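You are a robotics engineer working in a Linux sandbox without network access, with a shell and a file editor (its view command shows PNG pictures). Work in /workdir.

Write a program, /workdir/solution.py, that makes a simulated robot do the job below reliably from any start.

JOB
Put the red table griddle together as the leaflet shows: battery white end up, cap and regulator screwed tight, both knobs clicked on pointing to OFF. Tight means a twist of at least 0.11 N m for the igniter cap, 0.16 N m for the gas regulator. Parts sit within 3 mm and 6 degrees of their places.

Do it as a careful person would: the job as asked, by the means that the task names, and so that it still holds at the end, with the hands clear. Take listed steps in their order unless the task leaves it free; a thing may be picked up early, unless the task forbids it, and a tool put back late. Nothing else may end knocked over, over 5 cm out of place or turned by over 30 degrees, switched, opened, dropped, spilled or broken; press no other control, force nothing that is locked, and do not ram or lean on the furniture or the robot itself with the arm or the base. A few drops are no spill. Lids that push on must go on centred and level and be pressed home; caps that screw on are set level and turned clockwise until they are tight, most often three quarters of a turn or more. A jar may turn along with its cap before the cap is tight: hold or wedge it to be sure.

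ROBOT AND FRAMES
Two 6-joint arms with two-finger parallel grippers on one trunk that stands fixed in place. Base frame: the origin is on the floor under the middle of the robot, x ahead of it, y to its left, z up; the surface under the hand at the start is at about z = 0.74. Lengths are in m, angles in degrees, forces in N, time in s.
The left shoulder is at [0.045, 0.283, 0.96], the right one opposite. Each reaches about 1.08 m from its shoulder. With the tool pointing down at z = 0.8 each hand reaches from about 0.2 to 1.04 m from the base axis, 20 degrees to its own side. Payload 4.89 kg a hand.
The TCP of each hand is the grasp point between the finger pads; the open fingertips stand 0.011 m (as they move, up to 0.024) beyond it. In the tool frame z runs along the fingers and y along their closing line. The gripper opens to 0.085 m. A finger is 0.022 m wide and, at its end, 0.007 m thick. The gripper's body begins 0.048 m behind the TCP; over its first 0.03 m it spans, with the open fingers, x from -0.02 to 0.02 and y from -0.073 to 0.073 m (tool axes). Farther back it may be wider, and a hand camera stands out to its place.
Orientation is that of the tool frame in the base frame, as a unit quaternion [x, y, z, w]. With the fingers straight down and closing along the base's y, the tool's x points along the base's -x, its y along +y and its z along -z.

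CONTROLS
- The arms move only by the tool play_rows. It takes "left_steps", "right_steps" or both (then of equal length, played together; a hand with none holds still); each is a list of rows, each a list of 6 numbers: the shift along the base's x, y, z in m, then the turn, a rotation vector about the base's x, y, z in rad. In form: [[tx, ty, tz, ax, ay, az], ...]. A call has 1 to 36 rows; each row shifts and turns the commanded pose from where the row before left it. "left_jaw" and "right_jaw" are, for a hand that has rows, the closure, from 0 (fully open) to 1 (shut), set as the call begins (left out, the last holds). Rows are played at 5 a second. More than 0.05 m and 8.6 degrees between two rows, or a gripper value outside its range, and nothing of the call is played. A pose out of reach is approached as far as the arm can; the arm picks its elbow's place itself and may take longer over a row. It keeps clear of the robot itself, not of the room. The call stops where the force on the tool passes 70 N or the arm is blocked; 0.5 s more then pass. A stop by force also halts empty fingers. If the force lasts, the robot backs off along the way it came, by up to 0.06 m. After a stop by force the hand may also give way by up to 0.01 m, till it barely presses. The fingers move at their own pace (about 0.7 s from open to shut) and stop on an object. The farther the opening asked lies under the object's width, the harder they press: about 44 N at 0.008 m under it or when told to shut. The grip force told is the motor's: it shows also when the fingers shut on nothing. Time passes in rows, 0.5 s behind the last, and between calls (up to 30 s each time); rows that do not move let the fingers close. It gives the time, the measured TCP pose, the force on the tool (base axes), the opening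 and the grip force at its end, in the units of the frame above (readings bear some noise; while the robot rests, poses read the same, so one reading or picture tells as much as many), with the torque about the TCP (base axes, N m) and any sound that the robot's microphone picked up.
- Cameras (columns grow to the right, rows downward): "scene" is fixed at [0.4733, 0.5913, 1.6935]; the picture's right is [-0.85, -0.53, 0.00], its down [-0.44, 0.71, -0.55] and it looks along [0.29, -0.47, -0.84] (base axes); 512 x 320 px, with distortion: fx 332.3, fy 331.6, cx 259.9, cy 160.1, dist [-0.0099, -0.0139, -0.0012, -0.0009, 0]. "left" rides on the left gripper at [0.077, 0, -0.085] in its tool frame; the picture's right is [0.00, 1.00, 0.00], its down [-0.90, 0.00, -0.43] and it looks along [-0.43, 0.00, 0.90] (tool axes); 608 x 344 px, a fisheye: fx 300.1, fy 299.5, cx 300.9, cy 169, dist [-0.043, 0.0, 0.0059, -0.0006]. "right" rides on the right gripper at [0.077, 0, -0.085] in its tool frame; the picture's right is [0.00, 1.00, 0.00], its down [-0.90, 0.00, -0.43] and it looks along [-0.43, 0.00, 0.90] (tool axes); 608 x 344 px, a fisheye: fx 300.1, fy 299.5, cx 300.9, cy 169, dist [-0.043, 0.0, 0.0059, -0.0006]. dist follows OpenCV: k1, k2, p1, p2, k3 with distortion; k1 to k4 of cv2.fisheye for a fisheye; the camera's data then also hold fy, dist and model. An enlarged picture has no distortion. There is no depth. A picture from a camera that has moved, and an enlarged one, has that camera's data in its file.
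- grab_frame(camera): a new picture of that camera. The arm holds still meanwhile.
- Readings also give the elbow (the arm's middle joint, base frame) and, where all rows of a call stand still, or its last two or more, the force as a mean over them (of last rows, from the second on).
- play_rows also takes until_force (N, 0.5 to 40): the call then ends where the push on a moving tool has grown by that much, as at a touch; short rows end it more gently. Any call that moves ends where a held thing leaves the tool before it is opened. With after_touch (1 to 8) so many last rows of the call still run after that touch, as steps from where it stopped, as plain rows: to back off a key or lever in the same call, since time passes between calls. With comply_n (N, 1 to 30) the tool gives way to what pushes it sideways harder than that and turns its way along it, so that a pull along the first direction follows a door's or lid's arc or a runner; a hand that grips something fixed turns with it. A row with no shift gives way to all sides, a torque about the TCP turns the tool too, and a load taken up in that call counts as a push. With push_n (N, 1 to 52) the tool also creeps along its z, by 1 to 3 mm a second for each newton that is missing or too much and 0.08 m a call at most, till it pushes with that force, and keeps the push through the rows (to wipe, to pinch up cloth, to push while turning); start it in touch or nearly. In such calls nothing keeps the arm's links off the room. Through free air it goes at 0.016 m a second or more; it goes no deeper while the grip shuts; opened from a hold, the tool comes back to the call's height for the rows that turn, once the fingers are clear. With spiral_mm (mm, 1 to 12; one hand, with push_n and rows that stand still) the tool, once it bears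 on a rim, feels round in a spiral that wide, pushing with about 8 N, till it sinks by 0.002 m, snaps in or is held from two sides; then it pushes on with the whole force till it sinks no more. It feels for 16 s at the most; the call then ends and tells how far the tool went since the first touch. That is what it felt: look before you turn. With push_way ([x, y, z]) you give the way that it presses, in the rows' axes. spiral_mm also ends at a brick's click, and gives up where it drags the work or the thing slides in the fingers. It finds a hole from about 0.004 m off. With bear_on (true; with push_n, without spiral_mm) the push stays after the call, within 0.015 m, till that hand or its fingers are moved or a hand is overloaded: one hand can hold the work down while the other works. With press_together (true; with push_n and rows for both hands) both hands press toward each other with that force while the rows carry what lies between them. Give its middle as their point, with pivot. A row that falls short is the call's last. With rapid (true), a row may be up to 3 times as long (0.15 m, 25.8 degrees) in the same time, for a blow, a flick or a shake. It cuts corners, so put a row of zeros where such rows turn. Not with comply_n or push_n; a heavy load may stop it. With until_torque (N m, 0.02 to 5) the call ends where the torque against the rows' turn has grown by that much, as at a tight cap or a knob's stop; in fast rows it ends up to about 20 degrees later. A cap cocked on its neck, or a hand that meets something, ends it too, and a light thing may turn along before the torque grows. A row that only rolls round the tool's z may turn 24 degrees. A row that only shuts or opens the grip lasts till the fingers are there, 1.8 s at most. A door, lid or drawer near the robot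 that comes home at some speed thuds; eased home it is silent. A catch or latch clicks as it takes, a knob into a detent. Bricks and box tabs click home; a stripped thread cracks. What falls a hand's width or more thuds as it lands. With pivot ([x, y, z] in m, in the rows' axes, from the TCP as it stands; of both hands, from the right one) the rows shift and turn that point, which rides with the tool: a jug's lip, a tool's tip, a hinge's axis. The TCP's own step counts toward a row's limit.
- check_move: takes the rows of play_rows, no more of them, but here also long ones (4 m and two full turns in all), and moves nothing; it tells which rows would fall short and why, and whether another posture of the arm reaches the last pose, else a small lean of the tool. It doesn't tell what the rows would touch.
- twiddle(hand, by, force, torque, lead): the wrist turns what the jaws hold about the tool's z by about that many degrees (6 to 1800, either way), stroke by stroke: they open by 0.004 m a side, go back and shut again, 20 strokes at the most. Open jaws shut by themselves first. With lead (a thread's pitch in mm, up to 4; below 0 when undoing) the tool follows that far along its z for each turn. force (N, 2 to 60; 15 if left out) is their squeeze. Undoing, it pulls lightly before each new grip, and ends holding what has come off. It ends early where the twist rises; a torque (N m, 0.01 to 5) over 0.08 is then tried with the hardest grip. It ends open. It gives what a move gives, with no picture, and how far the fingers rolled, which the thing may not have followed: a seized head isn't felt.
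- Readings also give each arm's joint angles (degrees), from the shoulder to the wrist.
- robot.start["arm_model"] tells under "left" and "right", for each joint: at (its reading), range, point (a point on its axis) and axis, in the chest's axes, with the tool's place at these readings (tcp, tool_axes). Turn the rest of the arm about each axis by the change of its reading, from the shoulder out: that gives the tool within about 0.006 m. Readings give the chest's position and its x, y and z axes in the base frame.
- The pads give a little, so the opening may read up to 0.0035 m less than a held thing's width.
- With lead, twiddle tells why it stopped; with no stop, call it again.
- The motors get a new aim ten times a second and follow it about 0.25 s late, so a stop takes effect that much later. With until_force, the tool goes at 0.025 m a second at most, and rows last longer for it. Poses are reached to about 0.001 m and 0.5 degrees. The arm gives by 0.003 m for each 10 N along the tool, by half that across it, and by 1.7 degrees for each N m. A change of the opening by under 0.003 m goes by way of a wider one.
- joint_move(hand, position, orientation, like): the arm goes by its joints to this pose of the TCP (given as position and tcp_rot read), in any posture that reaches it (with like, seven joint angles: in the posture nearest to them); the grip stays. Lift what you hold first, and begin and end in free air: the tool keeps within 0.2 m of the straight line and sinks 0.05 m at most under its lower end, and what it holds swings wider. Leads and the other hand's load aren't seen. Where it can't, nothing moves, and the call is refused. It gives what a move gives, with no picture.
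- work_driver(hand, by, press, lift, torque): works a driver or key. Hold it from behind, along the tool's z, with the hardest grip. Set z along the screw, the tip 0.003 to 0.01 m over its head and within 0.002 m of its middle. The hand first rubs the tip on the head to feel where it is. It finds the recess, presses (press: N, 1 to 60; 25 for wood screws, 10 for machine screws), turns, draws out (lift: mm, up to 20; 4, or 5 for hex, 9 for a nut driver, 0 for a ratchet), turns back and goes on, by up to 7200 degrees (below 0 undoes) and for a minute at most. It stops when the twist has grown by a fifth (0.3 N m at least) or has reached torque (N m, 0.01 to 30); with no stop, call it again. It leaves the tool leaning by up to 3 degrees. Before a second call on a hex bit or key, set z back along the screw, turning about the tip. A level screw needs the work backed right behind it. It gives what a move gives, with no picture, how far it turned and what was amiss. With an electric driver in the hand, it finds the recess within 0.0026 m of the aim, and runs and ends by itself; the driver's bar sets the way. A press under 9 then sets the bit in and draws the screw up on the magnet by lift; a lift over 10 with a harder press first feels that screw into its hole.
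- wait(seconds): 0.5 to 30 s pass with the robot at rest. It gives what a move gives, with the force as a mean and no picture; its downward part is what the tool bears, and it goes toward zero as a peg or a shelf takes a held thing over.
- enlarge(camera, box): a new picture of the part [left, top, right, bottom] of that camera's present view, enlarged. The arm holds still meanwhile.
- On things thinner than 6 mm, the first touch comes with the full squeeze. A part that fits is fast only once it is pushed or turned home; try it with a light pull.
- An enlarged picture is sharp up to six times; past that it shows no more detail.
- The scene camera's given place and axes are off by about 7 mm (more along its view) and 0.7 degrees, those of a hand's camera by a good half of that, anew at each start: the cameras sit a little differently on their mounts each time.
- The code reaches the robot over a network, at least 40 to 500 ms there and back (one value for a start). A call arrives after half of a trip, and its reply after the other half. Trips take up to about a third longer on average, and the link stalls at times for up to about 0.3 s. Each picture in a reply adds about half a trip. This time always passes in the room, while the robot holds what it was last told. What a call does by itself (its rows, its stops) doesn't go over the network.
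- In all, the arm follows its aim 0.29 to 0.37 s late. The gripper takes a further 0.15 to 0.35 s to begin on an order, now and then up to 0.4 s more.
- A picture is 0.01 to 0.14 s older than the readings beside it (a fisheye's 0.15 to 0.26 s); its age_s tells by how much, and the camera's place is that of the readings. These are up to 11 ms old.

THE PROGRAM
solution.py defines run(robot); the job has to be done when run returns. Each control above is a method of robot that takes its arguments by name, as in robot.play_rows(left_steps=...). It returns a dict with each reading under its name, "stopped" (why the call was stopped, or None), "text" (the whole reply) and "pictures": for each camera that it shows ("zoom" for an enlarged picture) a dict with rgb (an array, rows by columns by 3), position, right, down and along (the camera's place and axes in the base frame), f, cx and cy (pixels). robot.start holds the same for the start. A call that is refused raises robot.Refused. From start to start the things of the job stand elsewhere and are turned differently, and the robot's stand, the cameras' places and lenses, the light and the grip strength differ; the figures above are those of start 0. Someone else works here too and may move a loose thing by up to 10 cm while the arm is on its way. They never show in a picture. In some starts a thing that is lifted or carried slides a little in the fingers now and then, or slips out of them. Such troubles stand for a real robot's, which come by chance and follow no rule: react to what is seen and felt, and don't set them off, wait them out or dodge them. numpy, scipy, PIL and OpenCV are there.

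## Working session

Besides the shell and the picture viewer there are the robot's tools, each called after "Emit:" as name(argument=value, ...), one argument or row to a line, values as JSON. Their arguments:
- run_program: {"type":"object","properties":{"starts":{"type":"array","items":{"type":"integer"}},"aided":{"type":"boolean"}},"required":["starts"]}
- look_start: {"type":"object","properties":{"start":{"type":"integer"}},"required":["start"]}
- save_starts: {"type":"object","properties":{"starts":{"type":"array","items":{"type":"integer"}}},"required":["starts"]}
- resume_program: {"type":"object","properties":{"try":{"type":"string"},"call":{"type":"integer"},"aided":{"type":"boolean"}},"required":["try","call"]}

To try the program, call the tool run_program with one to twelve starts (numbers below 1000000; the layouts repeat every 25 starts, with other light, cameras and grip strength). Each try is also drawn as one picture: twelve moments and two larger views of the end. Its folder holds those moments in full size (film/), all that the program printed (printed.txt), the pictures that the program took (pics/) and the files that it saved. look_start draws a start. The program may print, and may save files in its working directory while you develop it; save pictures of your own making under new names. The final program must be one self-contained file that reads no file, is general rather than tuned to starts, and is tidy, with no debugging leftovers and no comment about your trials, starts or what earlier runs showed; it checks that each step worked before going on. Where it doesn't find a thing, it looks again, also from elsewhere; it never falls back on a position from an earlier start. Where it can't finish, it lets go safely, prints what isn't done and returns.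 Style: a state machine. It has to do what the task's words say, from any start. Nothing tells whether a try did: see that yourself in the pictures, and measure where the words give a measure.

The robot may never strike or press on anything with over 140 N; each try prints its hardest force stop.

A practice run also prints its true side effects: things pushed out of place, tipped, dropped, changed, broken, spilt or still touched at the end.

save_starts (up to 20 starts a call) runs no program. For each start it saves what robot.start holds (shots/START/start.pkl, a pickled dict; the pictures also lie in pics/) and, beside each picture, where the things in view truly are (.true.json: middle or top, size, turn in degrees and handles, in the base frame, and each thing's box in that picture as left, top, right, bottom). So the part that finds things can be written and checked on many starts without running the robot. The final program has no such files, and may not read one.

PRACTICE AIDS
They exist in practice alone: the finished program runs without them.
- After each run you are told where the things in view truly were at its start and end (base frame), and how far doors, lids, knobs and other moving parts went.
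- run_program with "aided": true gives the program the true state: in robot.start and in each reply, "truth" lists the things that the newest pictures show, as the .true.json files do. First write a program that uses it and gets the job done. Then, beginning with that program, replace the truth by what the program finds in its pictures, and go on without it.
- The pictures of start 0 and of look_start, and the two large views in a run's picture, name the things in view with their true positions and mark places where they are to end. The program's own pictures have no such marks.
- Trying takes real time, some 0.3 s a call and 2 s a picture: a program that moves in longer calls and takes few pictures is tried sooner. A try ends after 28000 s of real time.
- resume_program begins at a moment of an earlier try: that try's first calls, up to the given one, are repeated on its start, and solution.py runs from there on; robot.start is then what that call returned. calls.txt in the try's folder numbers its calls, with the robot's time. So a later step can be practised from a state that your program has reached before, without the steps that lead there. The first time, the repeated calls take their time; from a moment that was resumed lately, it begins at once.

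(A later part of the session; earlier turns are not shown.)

```bash
cd /workdir/dev; cat src/d_hand.py src/e_things.py
```

```text
# ---------------------------------------------------------------- the arms

WIDE_BOX, NEAR_BOX = [131, 2, 471, 342], [186, 110, 416, 340]
STILL = [0.0] * 6
UP = np.array([0.0, 0, 1])


class Trouble(Exception):
    """A step did not work."""


def heading(tool):
    """The turn of the closing line about the upright."""
    return np.degrees(np.arctan2(-tool[..., 0, 1], tool[..., 1, 1]))


def raised(pose, height):
    return shift(z=height) @ pose


def withdrawn(tool, height):
    """The tool raised along the faces of its pads."""
    way = UP - tool[2, 1] * tool[:3, 1]
    return shift(*way * height / way[2]) @ tool


def between(start, end, share):
    """A pose on the way; the heading never passes the wrist's end stop."""
    first, last = (turn(z=-heading(pose)) @ pose for pose in (start, end))
    pose = (turn(z=heading(start) + share * (heading(end) - heading(start)))
            @ turn(*share * rotvec(last @ inv(first))) @ first)
    pose[:3, 3] = start[:3, 3] + share * (end[:3, 3] - start[:3, 3])
    return pose


def rows_between(start, end, step):
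    swing = sum(norm(rotvec(between(start, end, share + 0.25) @ inv(between(start, end, share))))
                for share in (0, 0.25, 0.5, 0.75))
    count = int(max(norm(end[:3, 3] - start[:3, 3]) / step, swing / min(7, 0.3 * step))) + 1
    poses = [between(start, end, share) for share in np.linspace(0, 1, count + 1)]
    return [np.r_[(b - a)[:3, 3] / 1000, np.radians(rotvec(b @ inv(a)))].tolist() for a, b in zip(poses, poses[1:])]


class Hand:
    """One arm with its gripper and camera. Its pose is the reading, corrected by the last picture's place."""

    def __init__(self, robot, side, sounds):
        self.robot, self.side, self.sounds = robot, side, sounds
        self.sign = 1 if side == 'left' else -1
        axes = np.array(robot.start['chest axes']).T
        self.shoulder = 1000 * (axes @ robot.start['arm_model'][side]['point'][0] + robot.start['chest position'])
        self.mount, self.tint, self.bias = CAMERA, None, np.eye(4)
        self.read(robot.start)
        self.home = shift(620, 400 * self.sign, TABLE_TOP + 300) @ DOWN

    def read(self, reply):
        self.reading = np.eye(4)
        self.reading[:3, :3] = Rotation.from_quat(reply[self.side + '_tcp_rot']).as_matrix()
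        self.reading[:3, 3] = 1000 * np.array(reply[self.side + '_position'])
        self.opening = 1000 * reply[self.side + '_gripper_width']
        self.stopped, self.text = reply['stopped'] or '', reply['text']
        self.listen(reply)

    def listen(self, reply):
        """Notes the snap of a knob that clicks on and the pop of one that comes loose."""
        self.sounds += re.findall('snap|pop', ' '.join(re.findall('heard: .*', reply['text'])))

    @property
    def pose(self):
        return self.bias @ self.reading

    def reaches(self, tools):
        """Whether the arm gets to these poses without stretching out or meeting the wrist's end stop."""
        wrist = tools[..., :3, 3] - 242 * tools[..., :3, 2] - self.shoulder
        out = np.maximum(norm(wrist[..., :2], axis=-1), 134)
        pan = np.arctan2(wrist[..., 1], wrist[..., 0]) + self.sign * np.arcsin(133.7 / out)
        ahead = np.stack([np.cos(pan), np.sin(pan), 0 * pan], -1)
        wrist = wrist - 100 * unit(np.cross(tools[..., :3, 2], np.cross(UP, ahead)))
        roll = np.maximum(np.abs(heading(tools) - np.degrees(pan)), np.abs(heading(tools)))
        return (out > 330) & (np.hypot((wrist * ahead).sum(-1), wrist[..., 2]) < 808) & (roll < 160)

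    def gaze(self, point, yaw):
        """The pose from which the camera looks at a point, leaning outward no more than the reach needs; or None."""
        tool = shift(*point) @ turn(z=yaw) @ DOWN @ shift(-45, 0, -160)
        outward = np.cross(unit((point - self.shoulder) * [1, 1, 0]), UP)
        leaning = (about(point, np.r_[0, 0, 0, lean * outward]) @ tool for lean in range(0, 31, 5))
        return next((pose for pose in leaning if self.reaches(pose)), None)

    def play(self, rows, opening=None, **options):
        if opening is not None:
            options[self.side + '_jaw'] = float(np.clip(1 - opening / 85, 0, 1))
        for part in np.array_split(rows, (len(rows) + 35) // 36):
            self.read(self.robot.play_rows(**{self.side + '_steps': part.tolist()}, **options))
            if self.stopped:
                break

    def move(self, *poses, step=45.0, **options):
        """Goes through the poses, halting at each; tells whether it got to the end."""
        rows = []
        for start, end in zip((self.pose,) + poses, poses):
            rows += [STILL] * bool(rows) + rows_between(start, end, step)
        self.play(rows, **options)
        return not self.stopped

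    def go(self, *poses, **options):
        if not self.move(*poses, **options) and norm((self.pose - poses[-1])[:3, 3]) > 3:
            raise Trouble(f'the {self.side} hand was stopped: {self.stopped}')

    def settle(self, pose, within):
        """Makes up for the arm's scatter."""
        for _ in range(4):
            if norm((self.pose - pose)[:2, 3]) < within and abs(self.pose[2, 3] - pose[2, 3]) < 1.5:
                break
            self.go(pose)

    def set_jaws(self, opening):
        self.play([STILL], opening)

    def holds(self, width):
        return abs(self.opening - width) < min(3.5, 0.65 * width) and 'left the tool' not in self.stopped

    def screw(self, by, **options):
        """Turns what lies between the fingers; gives how far they rolled."""
        self.read(self.robot.twiddle(hand=self.side, by=by, **options))
        return abs(float(re.search(r'fingers rolled: (\S+)', self.text)[1]))

    def picture(self, box):
        reply = self.robot.enlarge(camera=self.side, box=box)
        self.listen(reply)
        return reply['pictures']['zoom']

    def look(self):
        view = View(self.picture(WIDE_BOX), self.mount, self.tint)
        self.tint, self.bias = view.tint, view.tool @ inv(self.reading)
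        return view.among([(hand_shape(self.opening, False), view.tool, 0.7)])


# ---------------------------------------------------------------- the parts and their places

ROUND = [turn(z=yaw) for yaw in range(-180, 180, 15)]
HALF_TURNS = [turn(), turn(z=180)]
TILTS = (0, -8, 8, -15, 15, -23, 23, -32, 32, -45, 45)
ALL_TILTS = sorted({quarter + tilt for quarter in (-180, -90, 0, 90) for tilt in TILTS})


@dataclass(frozen=True, eq=False)
class Hold:
    """One way to pinch a part."""
    tool: np.ndarray    # the tool's pose in the part's frame
    frame: np.ndarray   # a turn in the part's frame that brings y onto the closing line
    width: float
    cost: float
    flat: bool          # the part is so thin that the fingertips must touch what it lies on


def pinches(points, width, depths, frames=(turn(),), tilts=TILTS, cost=0.0):
    """Holds from above in each frame, tilted about the closing line. The fingertips go a depth past a point."""
    holds = []
    for (rank, depth), tilt in itertools.product(enumerate(depths), tilts):
        slant = np.radians(abs((tilt + 45) % 90 - 45))
        tool = DOWN @ turn(y=tilt) @ shift(z=(depth - 11 * np.sin(slant)) / np.cos(slant) - fingertip(width))
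        holds += [Hold(shift(*point) @ frame @ tool, frame, width, cost + rank + place / 3, depth == 0)
                  for (place, point), frame in itertools.product(enumerate(points), frames)]
    return holds


@dataclass(frozen=True, eq=False)
class Kind:
    name: str
    shape: Shape
    holds: list = ()
    same: list = (turn(),)      # the motions that leave the thing as it is
    round: bool = False         # its outline is the same all round its z
    lean: float = 45.0          # how far the hand may lean at the seat
    entry: float = 0.0          # how far over its seat the part may first touch
    rest: float = 0.0           # how far over its seat it comes to bear
    slop: float = 2.0           # how much higher than that it may be let go
    clicks: bool = False        # it is fast only once it has clicked on
    lead: float = 0.0           # the pitch of its thread
    twist: float = 0.0          # the twist that it is tightened with, in N m

    def steady(self, turns):
        """Those of the turns in which the thing stays put, as poses on the spot at the origin."""
        corners = [moved(pose, self.shape.corners) for pose in turns]
        return np.reshape([shift(*-moved(pose, self.shape.centre)[:2], -points[:, 2].min()) @ pose
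                           for pose, points in zip(turns, corners)
                           if np.ptp(points[:, 2]) < 4 * np.ptp(points, axis=0).min()], (-1, 4, 4))

    def rests(self, hold, upright):
        """How the thing can be put down, upright or else on its side, with the closing line of a hold level."""
        turns = [turn(y=tilt) @ inv(hold.frame) for tilt in (-90, 0, 90, 180)]
        return self.steady([turn()] if upright else [pose for pose in turns if abs(pose[2, 2]) < 0.01])

    @cached_property
    def faces(self):
        """The different ways in which the thing can lie level."""
        turns = [turn(), turn(x=180), turn(y=90), turn(y=-90), turn(x=90), turn(x=-90)]
        return self.steady([pose for i, pose in enumerate(turns) if not any(
            np.allclose(pose[2, :3], (other @ same)[2, :3])
            for other in turns[:i] for same in (ROUND if self.round else self.same))])

    @cached_property
    def plain_holds(self):
        """The first choice of holds, from above and with a level closing line; the straightest first."""
        holds = [hold for hold in self.holds if hold.cost == 0 and hold.tool[2, 2] < -0.9 and abs(hold.tool[2, 1]) < 0.01]
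        return sorted(holds, key=lambda hold: hold.tool[2, 2])


def guard_kind(name, length):
    places = (0, -25, 25, -45, 45)
    holds = (pinches([(0, y, 46) for y in places], 3, [6.5], [turn(z=90)])
             + pinches([(0, y, 26) for y in places], 52, [5], [turn(y=90) @ turn(z=90)], cost=2)
             + pinches([(0, y, 26) for y in places], 52, [0], [turn(y=90) @ turn(z=90)], [0], cost=3))
    same = [half @ flip for half in HALF_TURNS for flip in (turn(), shift(z=52) @ DOWN)]
    return Kind(name, guard_shape(length), holds, same, lean=15, entry=22, slop=8)


BODY = Kind('body', body_shape(), pinches([(-88.5, 0, 62)], 3, [8], [turn(z=90), turn(z=-90)], [0]))
BLOCK = Kind('guard block', BLOCK_SHAPE)
HOLDER = Kind('battery holder', HOLDER_SHAPE)
BURNER = Kind('burner tube', BURNER_SHAPE,
              pinches([(0, 0, 9), (-25, 0, 9), (25, 0, 9)], 18, [6.8, 4.5],
                      [turn(x=roll) @ half for roll in [-5, 5, *range(-180, 180, 10)] for half in HALF_TURNS]),
              entry=9.5)
BATTERY = Kind('battery', BATTERY_SHAPE,
               pinches([(0, 0, 41), (0, 0, 25)], 14, [9, 5.5], tilts=ALL_TILTS)
               + pinches([(0, 0, 25), (-7, 0, 25), (7, 0, 25)], 50, [5.5], [turn(x=90), turn(x=-90)], cost=4),
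               ROUND, round=True, entry=42, rest=13)
CAP = Kind('igniter cap', CAP_SHAPE, pinches([(0, 0, 10)], 28, [6, 3], tilts=ALL_TILTS),
           ROUND, round=True, entry=18, rest=4.5, lead=2, twist=0.22)
REGULATOR = Kind('gas regulator', REGULATOR_SHAPE, pinches([(0, 0, 28)], 36, [8, 4], tilts=ALL_TILTS),
                 ROUND, round=True, entry=12, rest=7, lead=1.5, twist=0.3)
KNOB = Kind('knob', KNOB_SHAPE, pinches([(0, 0, 10)], 36, [6.5], ROUND, ALL_TILTS),
            round=True, lean=15, entry=12, clicks=True)
LONG_GUARD, SHORT_GUARD = guard_kind('long guard', 180), guard_kind('short guard', 120)
CUP = Kind('drip cup', CUP_SHAPE,
           pinches([(0, -24.6, 34), (6, -24.6, 34)], 3, [8], HALF_TURNS)
           + pinches([(0, 0, 30), (0, 0, 20)], 51, [8], tilts=ALL_TILTS, cost=1)
           + pinches([(0, 0, 30), (0, 0, 20)], 45, [8], [turn(z=90)], ALL_TILTS, cost=1),
           HALF_TURNS, entry=13, slop=4)
PLATE = Kind('cooking plate', plate_shape(),
             pinches([(88.5, y, 29) for y in (0, -20, 20)], 3, [8], [turn(z=90), turn(z=-90)]),
             lean=15, entry=12, slop=5)


class Thing:
    """A thing that lies by itself, or one that rides on a base: a holder, the body or a hand."""

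    def __init__(self, kind, seat=None, base=None, local=None):
        self.kind, self.shape, self.seat = kind, kind.shape, seat
        self.base, self.local = base, local
        self.home, self.done, self.attempts, self.rolled = None, False, 0, 0.0

    @property
    def pose(self):
        if self.base is None:
            return self.local
        return None if self.base.pose is None else self.base.pose @ self.local

    @property
    def centre(self):
        return moved(self.pose, self.shape.centre)

    @property
    def fallen(self):
        return self.pose[2, 2] < 0.999 or self.pose[2, 3] > TABLE_TOP + 4

    def put(self, pose, base=None):
        self.base, self.local = base, pose if base is None else inv(base.pose) @ pose

    def points(self):
        return moved(self.pose, self.shape.hull)


def leaflet(holder, block):
    """The parts in the leaflet's order, each with its seat on the body."""
    return [
        Thing(BURNER, shift(0, 60, 33.7)),
        Thing(BURNER, shift(0, -60, 33.7)),
        Thing(BATTERY, shift(-133, 110, 16), holder, shift(z=6)),
        Thing(CAP, shift(-133, 110, 48)),
        Thing(REGULATOR, shift(-133, -110, 50)),
        Thing(KNOB, shift(-133, 43, 48)),
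        Thing(KNOB, shift(-133, -43, 48)),
        Thing(LONG_GUARD, shift(95.7, 35, 34), block, shift(40, 0, 6)),
        Thing(SHORT_GUARD, shift(0, -145.7, 34) @ turn(z=90), block, shift(0, 0, 6)),
        Thing(SHORT_GUARD, shift(0, 145.7, 34) @ turn(z=90), block, shift(-40, 0, 6)),
        Thing(CUP, shift(117.5, -102.1, 25)),
        Thing(PLATE, shift(z=70))]


# ---------------------------------------------------------------- where things are

def cells(points, size):
    return np.round(points[:, :2] / size) @ [1, 1000]


def squared(kind, pose):
    """The same place of a round thing, spun so that its y is level."""
    return pose @ turn(z=np.degrees(np.arctan2(pose[2, 1], pose[2, 0]))) if kind.round else pose


def pointed(kind, pose, views):
    """A knob's pose turned to where its pointer is seen; any other pose as it is."""
    turns = [turned for view in views if kind is KNOB and (turned := pointer_turn(view, pose)) is not None]
    return pose @ turn(z=np.median(turns)) if turns else pose


def misfit(kind, pose, seat):
    """How far a part is from its seat, in mm and in degrees."""
    apart = norm(moved(pose, kind.shape.centre) - moved(seat, kind.shape.centre))
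    if kind.same is ROUND:
        return apart, angle(pose[:3, 2], seat[:3, 2])
    return apart, min(norm(rotvec(inv(seat @ same) @ pose)) for same in kind.same)


class World:
    """Where the things are, as far as the pictures have shown. The views of a list are all of one hand."""

    def __init__(self):
        self.body, self.block, self.holder = Thing(BODY), Thing(BLOCK), Thing(HOLDER)
        self.parts = leaflet(self.holder, self.block)
        self.things = [self.body, self.block, self.holder] + self.parts
        self.table, self.clutter = np.zeros((0, 2), np.float32), np.zeros((0, 3))
        self.surveyed = False

    def riders(self, base):
        return [thing for thing in self.parts if thing.base is base]

    def known(self, *but):
        return [thing for thing in self.things if thing.pose is not None and thing not in but]

    def loose(self):
        """What lies by itself, the things that are easiest to tell first."""
        order = [BODY, PLATE, BLOCK, HOLDER, CAP, BATTERY, BURNER, KNOB, REGULATOR, CUP, LONG_GUARD, SHORT_GUARD]
        return sorted((thing for thing in self.things if thing.base is None), key=lambda thing: order.index(thing.kind))

    def seat(self, part):
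        return self.body.pose @ part.seat

    def slots(self, kind):
        """The empty places on the holders and the body into which a part of a kind fits."""
        places = [(self.body, part.seat) for part in self.parts if part.kind is kind] + [
            (part.base, part.local) for part in leaflet(self.holder, self.block) if part.kind is kind and part.base]
        poses = [base.pose @ local for base, local in places if base.pose is not None]
        return [pose for pose in poses if all(norm((thing.pose - pose)[:3, 3]) > 10 for thing in self.known()
                                              if thing.kind is kind)]

    def sits(self, part, pose):
        apart, askew = misfit(part.kind, pose, self.seat(part))
        return apart < 2.8 and askew < 5.5

    def gaps(self, shape, pose, but, within):
        return [within] + [clearance(shape, pose, thing.shape, thing.pose, within) for thing in self.known(*but)]

    def gap(self, shape, pose, *but, within=8.0):
        """The least gap from a shape to the table top and the things."""
        return min(shape.lowest(pose) - TABLE_TOP, *self.gaps(shape, pose, but, within))

    def room(self, thing, pose):
        """How far a thing that rests at a pose stays from the table's edge and the other things."""
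        return min(depth_in(self.table, moved(pose, thing.shape.corners)).min(),
                   *self.gaps(thing.shape, pose, [thing, *self.riders(thing)], 20))

    def top_along(self, start, end, radius, *but):
        """The height of the highest thing within radius of a level path."""
        points = np.vstack([np.zeros((0, 3))] + [thing.points() for thing in self.known(*but)])
        way, to = (end - start)[:2], points[:, :2] - start[:2]
        off = norm(to - np.clip(to @ way / (way @ way + 1e-9), 0, 1)[:, None] * way, axis=1)
        return points[off < radius, 2].max(initial=TABLE_TOP)

    def free_spots(self, part):
        """A few places on the table with room all round, those that are roomy and near both arms first."""
        spots = grid(np.arange(640, 900, 15), np.arange(-400, 600, 15), [TABLE_TOP + 15])
        room = np.min([depth_in(self.table, spots), norm(spots[:, None] - self.clutter, axis=2).min(1, initial=120)]
                      + [thing.shape.distance(thing.pose, spots, 120) for thing in self.known(part)], 0)
        chosen = []
        for spot in spots[room > 45][np.argsort((norm(spots[:, :2] - [660, 0], axis=1) - 2.5 * room)[room > 45])]:
            if all(norm(spot - other) > 60 for other in chosen):
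                chosen.append(spot)
        return [spot[:2] for spot in chosen[:6]]

    def add_table(self, view):
        self.table = cv2.convexHull(np.vstack([self.table, np.float32(view.bare_points(True)[:, :2])]))[:, 0]

    def note_clutter(self, views):
        """With all things known, what else hides the table has no part in the job."""
        views = self.sight(views)
        bare, hidden = (np.vstack([view.bare_points(table) for view in views]) for table in (True, False))
        _, first = np.unique(cells(hidden, 15), return_index=True)
        hidden = hidden[first[~np.isin(cells(hidden[first], 15), cells(bare, 15))]]
        gaps = np.min([thing.shape.distance(thing.pose, hidden, 40) for thing in self.known()], 0)
        self.clutter, self.surveyed = hidden[gaps >= 40], True

    def on_table(self, points):
        return (depth_in(self.table, points) > 0) & ~np.isin(cells(points, 15), cells(self.clutter, 15))

    def sight(self, views, *but):
        return [view.among([(thing.shape, thing.pose, 1.0) for thing in self.known(*but)]) for view in views]

    def outlook(self, thing, views):
        """What to look for, a holder together with what it holds, and the views with all else as a backdrop."""
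        riders = [] if thing is self.body else self.riders(thing)
        solids = [solid.placed(rider.local) for rider in riders for solid in rider.shape.solids]
        return Shape(thing.shape.solids + solids, 3) if riders else thing.shape, self.sight(views, thing, *riders)

    def shows(self, views, thing):
        """Whether the views would show enough of a thing that is where it is thought to be."""
        match = Match(*self.outlook(thing, views), RESTING)
        return match.tally(thing.pose[None], 0)[1, 0, 0] > match.due

    def confirm(self, thing, views, spread=RESTING, axes=np.eye(3)):
        """Looks for a thing right where it is thought to be."""
        return Match(*self.outlook(thing, views), spread, axes).near(thing.pose)

    def seeds(self, kind, shape, views, tumbled):
        """Poses strewn over the places that show the shape's colours and that no known thing explains."""
        count, points = 24000 if tumbled else 9000, np.vstack([view.odd_points(shape) for view in views])
        points = points[self.on_table(points) & (tumbled | (points[:, 2] < TABLE_TOP + 1))]
        if not len(points):
            return None
        _, cell, crowd = np.unique(cells(points, shape.radius + 10), return_inverse=True, return_counts=True)
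        weight = np.minimum(1, 100 / crowd[cell])
        points = points[RANDOM.choice(len(points), count, p=weight / weight.sum())]
        poses = np.array([turn(z=yaw) for yaw in range(0, 360, 2)])[RANDOM.integers(0, 180, count)]
        if tumbled:
            lots = np.array_split(poses @ RANDOM.choice(kind.faces, count), 3)
            poses = np.vstack([jiggled(shape, lot, size, TUMBLED, np.eye(3)) for lot, size in zip(lots, (0, 6, 16))])
            points[:, 2] += RANDOM.choice([0, 0, 10, 25], count) * RANDOM.random(count)
        under = (RANDOM.choice(shape.hull, count) - shape.centre) * np.sqrt(RANDOM.random((count, 1)))
        poses = centred(shape, poses[:, :3, :3], points - (poses[:, :3, :3] @ under[..., None])[..., 0])
        poses[:, 2, 3] += points[:, 2] - shape.lowest(poses)
        return poses

    def hunt(self, thing, views, tumbled):
        """Looks for a thing, upright on the table or lying anyhow: all over the views, or round its pose if it has one."""
        shape, views = self.outlook(thing, views)
        views = [view.for_hunting(self.on_table) for view in views]
        if thing.pose is None:
            seeds, count = self.seeds(thing.kind, shape, views, tumbled), 80 if tumbled else 40
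        else:
            seeds, count = jiggled(shape, np.repeat(thing.pose[None], 2000, 0), 5, TUMBLED, np.eye(3)), 15
        if seeds is None:
            return 0.0, None
        match = Match(shape, views, TUMBLED if tumbled else RESTING)
        finds = match.search(seeds, max(5, shape.radius / 6), count, partial(self.vacant, thing))
        if tumbled:
            finds += self.level_finds(thing, best_of(finds)[1], views)
        return best_of((merit * self.possible(thing, pose), pose) for merit, pose in finds)

    def vacant(self, thing, poses):
        """Whether the middle of a thing at each pose is over the table and clear of the known things."""
        middles, inner = poses[:, :3] @ np.r_[thing.shape.centre, 1], np.ptp(thing.shape.corners, axis=0).min() / 2
        vacant = self.on_table(middles)
        for other in self.known(thing, *self.riders(thing)):
            least = 5 if other.shape.colours == thing.shape.colours else min(inner, 9) - 4
            vacant &= other.shape.distance(other.pose, middles, 6) > least
        return vacant

    def possible(self, thing, pose):
        """Whether a thing at a pose is borne by something and not inside anything."""
        return self.vacant(thing, pose[None])[0] and abs(self.gap(thing.shape, pose, thing, *self.riders(thing))) < 6

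    def level_under(self, point, *but):
        """The height of what lies straight under a point."""
        depths = [thing.shape.cast(thing.pose, point, -UP[None])[0][0] for thing in self.known(*but)]
        return max([TABLE_TOP] + [point[2] - depth for depth in depths])

    def level_finds(self, thing, near, views):
        """Finds near a pose in which the thing lies level on what is under it; they count a little more."""
        shape, match, finds = thing.shape, Match(thing.shape, views, RESTING), []
        centre = moved(near, shape.centre)
        for face in thing.kind.faces:
            seeds = centred(shape, np.array([(turn(z=yaw) @ face)[:3, :3] for yaw in range(0, 360, 5)]), centre)
            pose = raised(seeds[match.merits(seeds, 4).argmax()], 10)
            for _ in range(4):
                pose = raised(pose, -self.gap(shape, pose, thing, within=20))
            levels = [shape.lowest(pose), self.level_under(centre + 5 * UP, thing)]
            for level in levels[int(np.ptp(levels) < 1.5):]:
                seeds[:, 2, 3] += level - shape.lowest(seeds)
                tried = jiggled(shape, np.repeat(seeds, 15, 0), 4, RESTING, np.eye(3))
                finds += [(merit + 0.03, pose) for merit, pose in match.search(tried, 4, 8)]
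        return finds

    def place(self, thing, pose):
        """Takes a find. Where something else has moved a thing, its home goes with it."""
        if thing.home is None:
            thing.home = pose
        elif thing.pose is not None and norm((pose - thing.pose)[:3, 3]) > 15:
            thing.home = pose @ inv(thing.pose) @ thing.home
        thing.put(squared(thing.kind, pose) if thing.kind.same is ROUND else pose)

    def seek(self, thing, groups):
        """The best find of a thing whose place is unknown. A part that was seen before may have fallen."""
        fallen, best = self.surveyed and thing.seat is not None, (0.0, None)
        if len(thing.kind.steady([turn()])):
            best = best_of(self.hunt(thing, views, False) for views in groups)
        for slot in self.slots(thing.kind) * fallen:
            best = best_of([best] + [Match(*self.outlook(thing, views), RIDING).judge(slot) for views in groups])
        for enough in (0.93, SURE, SURE - 0.07) * fallen:
            if best[0] < enough:
                best = best_of([best] + [self.hunt(thing, views, True) for views in groups])
        return best

    def review(self, groups, least):
        """Forgets the loose things that are not where they were, and seeks all unknown ones; gives those left over."""
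        for thing in self.loose():
            showing = [views for views in groups if thing.pose is not None and self.shows(views, thing)]
            if showing:
                anew = partial(self.hunt, tumbled=True) if thing.fallen else self.confirm
                merit, pose = best_of(anew(thing, views) for views in showing)
                self.place(thing, pose) if merit > LIKELY else thing.put(None)
        for thing in self.loose():
            if thing.pose is None:
                merit, pose = self.seek(thing, groups)
                if merit > least:
                    self.place(thing, pose)
        return [thing for thing in self.loose() if thing.pose is None]
```

```bash
cd /workdir/dev; cat src/f_plans.py
```

```text
# ---------------------------------------------------------------- choosing a hold

CARRY_HEIGHT = TABLE_TOP + 100
MEETING = np.array([700, 0, TABLE_TOP + 200])
Purpose = enum.Enum('Purpose', 'SEAT STAGE PASS SLIDE')


@dataclass
class Stance:
    """A hand holding the part at one of its poses."""
    hand: Hand
    hold: Hold
    pose: np.ndarray
    cost: float = 0.0
    spare: float = 20.0     # how much wider than the part the jaws may be

    @property
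    def tool(self):
        return self.pose @ self.hold.tool


@dataclass
class Plan:
    purpose: Purpose
    pick: Stance
    put: Stance
    then: 'Plan' = None     # how the other hand goes on


def stances(hand, hold, poses, lean=47, slope=32, lift=True):
    """Those of the part's poses at which a hand reaches it with this hold, the least awkward first."""
    tools = poses @ hold.tool
    leans, slopes = np.degrees([np.arccos(np.clip(-tools[:, 2, 2], -1, 1)), np.arcsin(np.abs(tools[:, 2, 1]).clip(0, 1))])
    good = (leans < lean + 1) & (slopes < slope)
    if not good.any():
        return []
    tops = tools.copy()
    tops[:, 2, 3] += np.maximum(CARRY_HEIGHT - poses[:, 2, 3], 30) if lift else 50
    good &= hand.reaches(tools) & hand.reaches(tops)
    costs = leans / 16 + slopes / 8 + np.abs(heading(tools) + 15 * hand.sign) / 60
    return [Stance(hand, hold, poses[i], costs[i]) for i in np.argsort(costs) if good[i]]


def handy(hand, kind, pose):
    """Whether a hand reaches a part at a pose with a plain hold and little lean."""
    lean, poses = 0 if kind.lead else min(15, kind.lean / 1.5), pose @ np.array(kind.same)
    return any(stances(hand, hold, poses, lean, 1) for hold in kind.plain_holds)


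def meeting(giver, first, second):
    """The part's pose between the arms at which two tools on it lean alike, each toward its own side."""
    up, left = -unit(first[:3, 2] + second[:3, 2]), giver.sign * unit(second[:3, 2] - first[:3, 2])
    pose = shift(*MEETING)
    pose[:3, :3] = [np.cross(left, up), left, up]
    return pose @ shift(*-(first + second)[:3, 3] / 2)


class Planner:
    """Finds the next move for a part that lies at a pose."""

    def __init__(self, world, hands, part, pose, lift=True):
        self.world, self.hands, self.part, self.kind, self.lift = world, hands, part, part.kind, lift
        poses = pose @ np.array(self.kind.same)
        picks = (stances(hand, hold, poses, slope=48, lift=lift) for hand in hands for hold in self.kind.holds)
        self.picks = [options for options in picks if options]
        for stance in itertools.chain(*self.picks):
            stance.cost += stance.hold.cost + 2 * (stance.hand.sign * (pose[1, 3] - 40) < 0)
        self.pick = lru_cache(None)(lambda index: self.clearest(self.picks[index], (20, 14, 9, 6)))

    def clearest(self, options, spares, fits=lambda pose: True):
        """The best of the stances in which the hand is clear of everything, or None."""
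        best = None
        for stance in options:
            hold = stance.hold
            if best and best.cost <= stance.cost:
                break
            if self.world.gap(hand_shape(hold.width, False), stance.tool, self.part) < 0.8 or not fits(stance.pose):
                continue
            for spare in (10, 7) if hold.flat else spares:
                shape, cost = hand_shape(hold.width + spare), stance.cost + max(spares[0] - spare, 0) / 8
                if (not best or cost < best.cost) and shape.lowest(stance.tool) > TABLE_TOP + 0.8:
                    gap = min(self.world.gaps(shape, stance.tool, [self.part], 5))
                    if gap > 0.8 and (not best or cost + (5 - gap) / 2 < best.cost):
                        best = replace(stance, cost=cost + (5 - gap) / 2, spare=spare)
        return best

    def move(self, purpose, goals, lean=47, fits=lambda pose: True):
        """The best way for one hand to take the part to one of the poses goals(hold), or None."""
        options, best, least = [], None, np.inf
        for index, (first, *_) in enumerate(self.picks):
            poses = np.reshape(goals(first.hold), (-1, 4, 4))
            puts = stances(first.hand, first.hold, poses, lean, lift=self.lift)
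            if puts:
                options.append((first.cost + puts[0].cost, index, puts))
        for bound, index, puts in sorted(options):
            pick = bound < least and self.pick(index)
            put = pick and pick.cost + puts[0].cost < least and self.clearest(puts, (9,), fits)
            if put and pick.cost + put.cost < least:
                best, least = Plan(purpose, pick, put), pick.cost + put.cost
        return best

    def seats(self):
        return raised(self.world.seat(self.part), self.kind.rest) @ np.array(self.kind.same)

    def seat(self):
        seats = self.seats()
        return self.move(Purpose.SEAT, lambda hold: seats, self.kind.lean)

    def stage(self, upright, go_on):
        """A move to a free spot on the table from which go_on finds the way."""
        for spot in self.world.free_spots(self.part):
            turns = shift(*spot, TABLE_TOP) @ np.array(ROUND)[:, None]
            plan = self.move(Purpose.STAGE, lambda hold: turns @ self.kind.rests(hold, upright),
                             fits=lambda pose: self.world.room(self.part, pose) > 12)
            if plan and go_on(Planner(self.world, self.hands, self.part, plan.put.pose)):
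                return plan
        return None

    def hand_over(self):
        """A way in which one hand picks up a long part and the other takes it over and seats it."""
        plans = []
        for giver, taker in itertools.permutations(self.hands) if self.part.shape.radius > 60 else ():
            order = sorted((options[0].cost, index) for index, options in enumerate(self.picks)
                           if options[0].hand is giver)
            picks = itertools.islice(filter(None, (self.pick(index) for _, index in order)), 12)
            puts = filter(None, (stances(taker, hold, self.seats(), self.kind.lean) for hold in self.kind.holds))
            puts = sorted(puts, key=lambda options: options[0].cost + options[0].hold.cost)
            puts = list(itertools.islice(filter(None, (self.clearest(options, (9,)) for options in puts)), 24))
            for pick, put, same in itertools.product(picks, puts, self.kind.same):
                first, second = pick.hold.tool, same @ put.hold.tool
                if 40 < angle(first[:3, 2], second[:3, 2]) < 125:
                    pose = meeting(giver, first, second)
                    give, take = Stance(giver, pick.hold, pose), Stance(taker, put.hold, pose @ same)
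                    if giver.reaches(give.tool) and taker.reaches(take.tool):
                        plans.append(Plan(Purpose.PASS, pick, give, Plan(Purpose.SEAT, take, put)))
        plans.sort(key=lambda plan: plan.pick.cost + plan.then.put.cost + plan.then.put.hold.cost)
        return next((plan for plan in plans if self.apart(plan.put, plan.then.pick)), None)

    @staticmethod
    def apart(give, take):
        first, second = (hand_shape(stance.hold.width + stance.spare) for stance in (give, take))
        return all(clearance(first, give.tool, second, take.tool @ shift(z=-back), 10) > 7 for back in (0, 20, 40))

    def short_way(self):
        return self.seat() or self.stage(True, Planner.seat) or self.hand_over()

    def any_way(self):
        return self.short_way() or self.stage(False, Planner.short_way)
```

```bash
cd /workdir/dev; cat src/g_job.py
```

```text
# ---------------------------------------------------------------- the job

# Where the hands look from, as (side, x, y, heading): the first round always, the others while something is missing.
SURVEY_ROUNDS = [
    [('right', 840, -240, 0), ('right', 700, -220, 0), ('left', 840, 400, 0), ('left', 700, 420, 0), ('left', 720, 100, 0)],
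    [('left', 850, 100, 0), ('left', 800, 280, 70), ('left', 800, 500, -70),
     ('right', 800, -100, -70), ('right', 820, -280, 70), ('right', 720, 20, 0)],
    [('right', 680, -300, -90), ('right', 680, -60, 90), ('left', 680, 180, -90), ('left', 680, 580, 90),
     ('left', 880, 580, 0)]]

State = enum.Enum('State', 'CALIBRATE SURVEY CHOOSE APPROACH GRASP SLIDE CARRY AIM HAND_OVER SEAT CLICK RETRY '
                           'RELEASE SCREW UNSCREW CHECK INSPECT RECOVER LOOK_AROUND PARK DONE')


class Job:
    """The state machine. Each state is a method that returns the next state or raises Trouble."""

    def __init__(self, robot):
        self.robot, self.world, self.sounds = robot, World(), []
        self.hands = {side: Hand(robot, side, self.sounds) for side in ('left', 'right')}
        self.hand = self.hands['right']
        self.part = None        # what is to be gripped
        self.sled = None        # what is to be slid along the table by that grip, if anything
        self.way = None         # how far that is to slide
        self.plan = None
        self.taken_from = None  # where the part lay
        self.focus = None       # where to look first after a trouble
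        self.looks = self.tries = self.troubles = 0

    def run(self, state=State.CALIBRATE):
        while state is not State.DONE:
            try:
                state = getattr(self, state.name.lower())()
            except (Trouble, self.robot.Refused) as trouble:
                print(f'{state.name}: {trouble}')
                self.troubles += 1
                state = State.DONE if state is State.PARK else State.PARK if self.troubles > 20 else State.RECOVER
        left = [part.kind.name for part in self.world.parts if not part.done]
        print('Not done: ' + ', '.join(left) if left else 'The griddle is put together.')

    # ---- moving about

    def use(self, hand):
        """Clears the other hand away."""
        if hand is not self.hand:
            self.travel(self.hand.home)
            self.hand = hand

    def travel(self, target, opening=None):
        """Takes the hand, with what it holds, over all that is in the way."""
        hand, held = self.hand, self.world.riders(self.hand)
        start = hand.pose
        points = np.vstack([hand_shape(round(width)).hull for width in (hand.opening, opening or hand.opening)]
                           + [moved(part.local, part.shape.hull) for part in held])
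        points = np.vstack([points @ between(start, target, share)[:3, :3].T for share in (0, 0.33, 0.67, 1)])
        hang = -points[:, 2].min()
        radius = norm(points[points[:, 2] < 55 - hang, :2], axis=1).max()
        top = self.world.top_along(start[:3, 3], target[:3, 3], radius + 15, *held)
        height = hang + (top + 12 if held else max(top + 20, TABLE_TOP + 80))
        path = [raised(pose, height - pose[2, 3]) for pose in (start, target) if pose[2, 3] < height - 3]
        if not held or target[2, 3] >= height - 3:
            path.append(target)
        hand.go(*path, step=25 if held else 45, opening=opening)

    def feel_hold(self):
        if not self.hand.holds(self.plan.pick.hold.width):
            raise Trouble(f'the {self.part.kind.name} is not in the fingers as it should be')

    # ---- finding things

    def calibrate(self):
        for hand in self.hands.values():
            hand.set_jaws(51)
            for offset in (0, 60, 120):
                mount = camera_mount(hand.picture(NEAR_BOX), hand.opening)
                if mount is not None:
                    hand.mount = mount
                    break
                hand.go(shift(offset) @ hand.home)
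            else:
                print(f'The {hand.side} camera does not make out its fingers.')
                return State.PARK
        return State.SURVEY

    def survey(self):
        """Finds everything that lies on the table."""
        world, views = self.world, {side: [] for side in self.hands}
        for viewpoints, least in zip(SURVEY_ROUNDS, (0.76, 0.7, LIKELY)):
            for side, x, y, yaw in viewpoints:
                self.use(self.hands[side])
                self.travel(shift(x, y, TABLE_TOP + 270) @ turn(z=yaw) @ DOWN, 85)
                views[side].append(self.hand.look())
                world.add_table(views[side][-1])
            missing = world.review(views.values(), least)
            if not missing:
                if not world.surveyed:
                    world.note_clutter(views['left'] + views['right'])
                return State.CHOOSE
        print('Not found: ' + ', '.join(thing.kind.name for thing in missing))
        return State.PARK

    def gaze_at(self, point):
        """Views of a place on the table from up to three sides."""
        point, yaws = np.r_[point[:2], TABLE_TOP], (-100, 0, 100) if heading(self.hand.pose) < 0 else (100, 0, -100)
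        poses = {hand: [pose for yaw in yaws if (pose := hand.gaze(point, yaw)) is not None]
                 for hand in self.hands.values()}
        self.use(max(poses, key=lambda hand: (len(poses[hand]), hand.sign * (point[1] - 40) + 200 * (hand is self.hand))))
        views = []
        for pose in poses[self.hand]:
            self.travel(pose, 85)
            views.append(self.hand.look())
        return views

    def look_around(self):
        """Looks closely where something has gone wrong."""
        views = self.gaze_at(self.focus)
        return State.CHOOSE if views and not self.world.review([views], 0.7) else State.SURVEY

    def refind(self, thing, views):
        """Measures a thing anew where it is thought to be."""
        base = thing.base
        if base:
            self.refind(base, views)
        merit, pose = self.world.confirm(thing, views, RIDING if base else RESTING)
        if merit < (FAINT if base else LIKELY):
            self.focus = thing.centre
            if base:
                thing.put(None)
            raise Trouble(f'the {thing.kind.name} is not where it was')
        pose = pointed(thing.kind, pose, views)
        thing.put(pose, base) if base else self.world.place(thing, pose)

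    # ---- deciding

    def pull_needed(self, sled, parts, place):
        """How far a thing has to come along its own axis till the parts' places on it are handy."""
        hands = [self.hands['left' if part.pose[1, 3] > 40 else 'right'] for part in parts]
        for pull in range(0, 130, 5):
            if all(handy(hand, part.kind, sled.pose @ shift(-pull) @ place(part)) for hand, part in zip(hands, parts)):
                return pull and pull + 5
        return 0

    def free_slide(self, sled, way):
        """As much of the way as a thing can slide without meeting another or the table's edge."""
        free = np.zeros(3)
        for share in np.linspace(0, 1, int(norm(way) / 8) + 2)[1:]:
            if self.world.room(sled, shift(*share * way) @ sled.pose) < 3:
                break
            free = share * way
        return free

    def slides(self, todo):
        """The slides that are due before the next part, each as (what slides, what is gripped, the way)."""
        body, block, guards = self.world.body, self.world.block, self.world.riders(self.world.block)
        if self.pull_needed(body, todo[:1], attrgetter('seat')):
            pull = max(self.pull_needed(body, [part], attrgetter('seat')) for part in todo)
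            yield body, body, -(pull + 4) * body.pose[:3, 0]
        if todo[0] in guards:
            back = (block.home - block.pose)[:3, 3] * [1, 1, 0]
            if len(guards) == 1 and norm(back) > 25:
                yield block, guards[0], back
            elif len(guards) > 1:
                yield block, guards[-1], -self.pull_needed(block, guards[:1], attrgetter('local')) * block.pose[:3, 0]

    def choose(self):
        """Takes the next part, or first slides the body or the guard block to where the arms reach it."""
        world = self.world
        for part in world.parts:
            if part.kind.clicks and part.done and 'pop' in self.sounds:
                part.put(part.pose)
                part.done = False
        self.sounds.clear()
        todo = [part for part in world.parts if not part.done]
        if not todo or todo[0].attempts >= 10:
            return State.PARK
        part = todo[0]
        part.attempts += 1
        self.part, self.sled, self.looks, self.tries = part, None, 0, 0
        if part.base is world.body and part.kind.lead:
            return State.SCREW
        if part.kind.clicks and part.base is world.body:
            part.put(part.pose)
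        elif not part.kind.clicks and not part.kind.lead and world.sits(part, part.pose):
            part.put(world.seat(part), world.body)
            return State.INSPECT
        for sled, handle, way in self.slides(todo) if part.attempts < 5 else ():
            way = self.free_slide(sled, way)
            if norm(way) > 6:
                self.part, self.sled, self.way = handle, sled, way
                break
        return State.APPROACH

    # ---- taking a part

    def approach(self):
        """Hovers over the part and looks at it, until the plan made from that look starts right there."""
        part, self.focus = self.part, self.part.centre
        planner = Planner(self.world, list(self.hands.values()), part, part.pose, lift=not self.sled)
        if self.sled:
            goals = shift(*self.way) @ part.pose @ np.array(part.kind.same)
            self.plan = planner.move(Purpose.SLIDE, lambda hold: goals, part.kind.lean)
        else:
            self.plan = planner.any_way()
        if self.plan is None or self.looks > 4:
            raise Trouble(f'no way to take the {part.kind.name}')
        self.use(self.plan.pick.hand)
        tool = self.plan.pick.tool
        hover = withdrawn(tool, max(part.points()[:, 2].max() + 35, TABLE_TOP + 80) + 26 - tool[2, 3])
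        if self.looks and norm((hover - self.hand.pose)[:3, 3]) < 30 and norm(rotvec(hover @ inv(self.hand.pose))) < 35:
            return State.GRASP
        self.travel(hover, 60)
        self.looks += 1
        self.refind(part, [self.hand.look()])
        return State.APPROACH

    def grasp(self):
        """Comes down round the part, makes sure that it is still there, and shuts the fingers."""
        hand, part, pick = self.hand, self.part, self.plan.pick
        tool = withdrawn(pick.tool, 3 * pick.hold.flat)
        hand.go(withdrawn(tool, hand.pose[2, 3] - tool[2, 3]), opening=pick.hold.width + pick.spare)
        if not hand.move(tool, step=5, until_force=6) and hand.pose[2, 3] > tool[2, 3] + 3:
            raise Trouble(f'the fingers met something on their way to the {part.kind.name}')
        merit, pose = self.world.confirm(part, [hand.look()], RIDING if part.base else RESTING)
        if merit < FAINT and part.attempts < 4 or merit > LIKELY and norm((pose - part.pose)[:2, 3]) > 7:
            raise Trouble(f'the {part.kind.name} is not between the fingers')
        hand.settle(tool, 1.3)
        if pick.hold.flat:
            hand.move(tool @ shift(z=12), step=2, until_force=3)
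        hand.set_jaws(0)
        if not self.sled:
            self.take(hand, pick)
            self.taken_from = pick.pose
        self.feel_hold()
        return State.SLIDE if self.sled else State.CARRY

    def take(self, hand, stance):
        """Notes the part as held; the pads have centred it and turned it to their faces."""
        off = inv(hand.pose) @ stance.tool
        self.part.put(hand.pose @ shift(off[0, 3], 0, off[2, 3]) @ inv(stance.hold.tool), hand)

    def slide(self):
        hand, sled, start = self.hand, self.sled, self.hand.pose
        hand.move(shift(*self.way) @ start, step=5, until_force=35)
        sled.put(shift(*(hand.pose - start)[:2, 3]) @ sled.pose)
        self.let_go()
        self.refind(sled, [hand.look()])
        return State.CHOOSE

    # ---- putting it in its place

    def goal_tool(self):
        """The tool's pose with the part at its goal."""
        goal = self.plan.put.pose
        if self.plan.purpose is Purpose.SEAT:
            seats = self.world.seat(self.part) @ np.array(self.part.kind.same)
            goal = seats[norm(seats - goal, axis=1)[:, :3].sum(1).argmin()]
        return goal @ inv(self.part.local)

    def carry(self):
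        over = {Purpose.SEAT: self.part.kind.entry + 15, Purpose.STAGE: 15, Purpose.PASS: 0}
        self.travel(raised(self.goal_tool(), over[self.plan.purpose]))
        self.feel_hold()
        return State.AIM

    def aim(self):
        """Measures how the part sits in the fingers and, in the same picture, where its seat is."""
        hand, part, world, views = self.hand, self.part, self.world, [self.hand.look()]
        if self.plan.purpose is Purpose.SEAT:
            self.refind(world.body, views)
        merit, pose = world.confirm(part, views, PINCHED, hand.pose[:3, :3])
        if merit < FAINT:
            raise Trouble(f'the {part.kind.name} is not made out in the fingers')
        part.put(pointed(part.kind, pose, views), hand)
        if self.plan.purpose is Purpose.PASS:
            return State.HAND_OVER
        tool = raised(self.goal_tool(), part.kind.rest * (self.plan.purpose is Purpose.SEAT))
        if world.gap(hand_shape(self.plan.put.hold.width), tool, part) < -2.5:
            raise Trouble(f'the {part.kind.name} has slid too far in the fingers')
        return State.SEAT

    def hand_over(self):
        """The other hand comes from its side and grips the part; only then does this one let go."""
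        giver, plan = self.hand, self.plan
        take = replace(plan.then.pick, pose=self.part.pose @ inv(plan.put.pose) @ plan.then.pick.pose)
        taker, ready = take.hand, take.tool @ shift(z=-80)
        taker.go(ready, opening=take.hold.width + take.spare)
        if taker.move(take.tool, step=5, until_force=5):
            taker.settle(take.tool, 1.3)
            taker.set_jaws(0)
        if not taker.holds(take.hold.width):
            taker.set_jaws(take.hold.width + take.spare)
            taker.go(ready, taker.home, step=25)
            giver.set_jaws(0)
            raise Trouble(f'the {taker.side} hand did not get hold of the {self.part.kind.name}')
        giver.set_jaws(plan.put.hold.width + plan.put.spare)
        self.take(taker, take)
        self.plan, self.taken_from = plan.then, None
        try:
            giver.go(giver.pose @ shift(z=-80), giver.home, step=25)
        finally:
            self.hand = taker
        return State.CARRY

    def seat(self):
        """Lowers the part onto its seat or the table; where it bears too high, it feels round for the way in."""
        hand, kind, goal = self.hand, self.part.kind, self.goal_tool()
        seating = self.plan.purpose is Purpose.SEAT
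        entry, rest = (kind.entry, kind.rest) if seating else (2, 0)
        hand.go(raised(goal, max(hand.pose[2, 3] - goal[2, 3], entry + 4)), step=25)
        if hand.move(raised(goal, entry + 3), step=5, until_force=6):
            hand.settle(raised(goal, entry + 3), 0.45 if seating else 3)
            hand.move(raised(goal, rest - (0 if seating and kind is BATTERY else 3)), step=2, until_force=4)
        self.feel_hold()
        if seating and rest + 2 < hand.pose[2, 3] - goal[2, 3] < entry + 2:
            hand.play([STILL] * 4, push_n=8, spiral_mm=3, push_way=[0, 0, -1])
        if hand.pose[2, 3] - goal[2, 3] > (rest + kind.slop if seating else 6) and not self.clicked():
            return State.RETRY
        return State.CLICK if seating and kind.clicks else State.RELEASE

    def clicked(self):
        return self.sounds[-1:] == ['snap']

    def click(self):
        """Pushes a little harder each time, till the part is heard to click on."""
        for push in (8, 12, 16):
            if not self.clicked():
                self.hand.play([STILL] * 5, push_n=push, push_way=[0, 0, -1])
        return State.RELEASE if self.clicked() else State.RETRY

    def retry(self):
        """Lifts a part that has not gone home, to aim anew."""
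        hand, kind = self.hand, self.part.kind
        hand.go(raised(hand.pose, max(10, self.goal_tool()[2, 3] + kind.entry + 15 - hand.pose[2, 3])), step=10)
        self.feel_hold()
        self.tries += 1
        if self.tries > 3:
            raise Trouble(f'the {kind.name} does not go home')
        return State.AIM

    def let_go(self):
        """Opens the fingers a little and rises to where the camera sees the part."""
        hand = self.hand
        hand.set_jaws(hand.opening + 10)
        clear = self.part.points()[:, 2].max() + 30 - hand.pose[2, 3]
        hand.go(withdrawn(hand.pose, max(clear, 10)), step=12)
        hand.go(raised(hand.pose, 28), opening=60)

    def release(self):
        part, world, self.focus = self.part, self.world, self.part.centre
        if self.plan.purpose is Purpose.STAGE:
            world.place(part, self.plan.put.pose)
            self.let_go()
            return State.CHOOSE
        part.put(world.seat(part), world.body)
        if part.kind.lead:
            return State.SCREW
        self.let_go()
        return State.CHECK

    def straddle(self):
        """Brings the open fingers upright round a part that sits on its thread; gives that stance."""
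        hand, part, hold = self.plan.put.hand, self.part, self.part.kind.plain_holds[0]
        self.use(hand)
        spin = turn(z=heading(self.plan.put.tool) - heading(part.pose))
        stance = Stance(hand, hold, raised(part.pose, part.kind.rest) @ spin)
        if norm((stance.tool - hand.pose)[:3, 3]) > 25:
            self.travel(raised(stance.tool, 70), hold.width + 10)
        hand.set_jaws(hold.width + 10)
        hand.go(stance.tool, step=10)
        hand.settle(stance.tool, 0.7)
        return stance

    def screw(self):
        """Screws the part on till it is tight. One that binds early or never is not on its thread."""
        hand, part, kind = self.straddle().hand, self.part, self.part.kind
        for _ in range(3):
            part.rolled += hand.screw(1080, torque=kind.twist, lead=kind.lead)
            tight = 'torque asked for' in hand.text
            if tight or part.rolled > 2500:
                break
        self.let_go()
        if tight and part.rolled > 540:
            return State.CHECK
        return State.UNSCREW

    def unscrew(self):
        """Takes the part off its thread, to set it anew."""
        part, stance = self.part, self.straddle()
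        stance.hand.screw(-1800, lead=-part.kind.lead)
        part.rolled, self.taken_from = 0.0, None
        part.put(stance.pose)
        if not stance.hand.holds(stance.hold.width):
            raise Trouble(f'the {part.kind.name} does not come off its thread')
        stance.hand.set_jaws(0)
        self.take(stance.hand, replace(stance, pose=stance.hand.pose @ inv(stance.hold.tool)))
        return State.RETRY

    def measure(self, views, spread):
        """Where the part is seen near its seat, or None."""
        self.refind(self.world.body, views)
        merit, pose = self.world.confirm(self.part, views, spread)
        return pointed(self.part.kind, pose, views) if merit > LIKELY else None

    def accept(self, pose):
        part = self.part
        part.done = pose is not None and self.world.sits(part, pose) and (self.clicked() or not part.kind.clicks)
        if part.done and part.kind.clicks:
            self.sounds.clear()
        return part.done

    def check(self):
        """Looks whether the part sits in its place."""
        return State.CHOOSE if self.accept(self.measure([self.hand.look()], RIDING)) else State.INSPECT

    def inspect(self):
        """Looks at a doubtful part from three sides."""
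        part, self.focus = self.part, self.part.centre
        pose = self.measure(self.gaze_at(part.centre), TUMBLED)
        if self.accept(pose):
            return State.CHOOSE
        if part.kind.lead and pose is not None and misfit(part.kind, pose, part.pose)[0] < 12:
            return State.UNSCREW
        part.put(pose)
        raise Trouble(f'the {part.kind.name} does not sit in its place')

    # ---- troubles and the end

    def set_down(self):
        """Frees the hand: what it still holds goes back to where it was taken, or onto a free spot."""
        hand, world = self.hand, self.world
        for part in world.riders(hand):
            self.focus = part.centre
            if hand.opening < 1 or 'left the tool' in hand.stopped:
                part.put(None)
                continue
            lowered = raised(part.pose, TABLE_TOP - part.shape.lowest(part.pose))
            poses = [self.taken_from] + [shift(*spot - part.centre[:2]) @ lowered for spot in world.free_spots(part)]
            tools = (pose @ inv(part.local) for pose in poses if pose is not None)
            shape = hand_shape(round(hand.opening + 10))
            tool = next((tool for tool in tools if hand.reaches(tool) and world.gap(shape, tool, part) > -2), None)
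            if tool is not None and norm((tool - hand.pose)[:3, 3]) > 5 and self.troubles < 22:
                self.travel(raised(tool, 25))
            hand.move(raised(hand.pose, TABLE_TOP - 5 - part.shape.lowest(part.pose)), step=3, until_force=4)
            self.focus = part.centre
            part.put(part.pose)
        hand.set_jaws(hand.opening + 10)
        hand.go(withdrawn(hand.pose, max(0, TABLE_TOP + 130 - hand.pose[2, 3])), step=15)

    def recover(self):
        self.set_down()
        return State.LOOK_AROUND if self.world.surveyed else State.SURVEY

    def park(self):
        self.set_down()
        self.travel(self.hand.home)
        return State.DONE


def run(robot):
    Job(robot).run()
```

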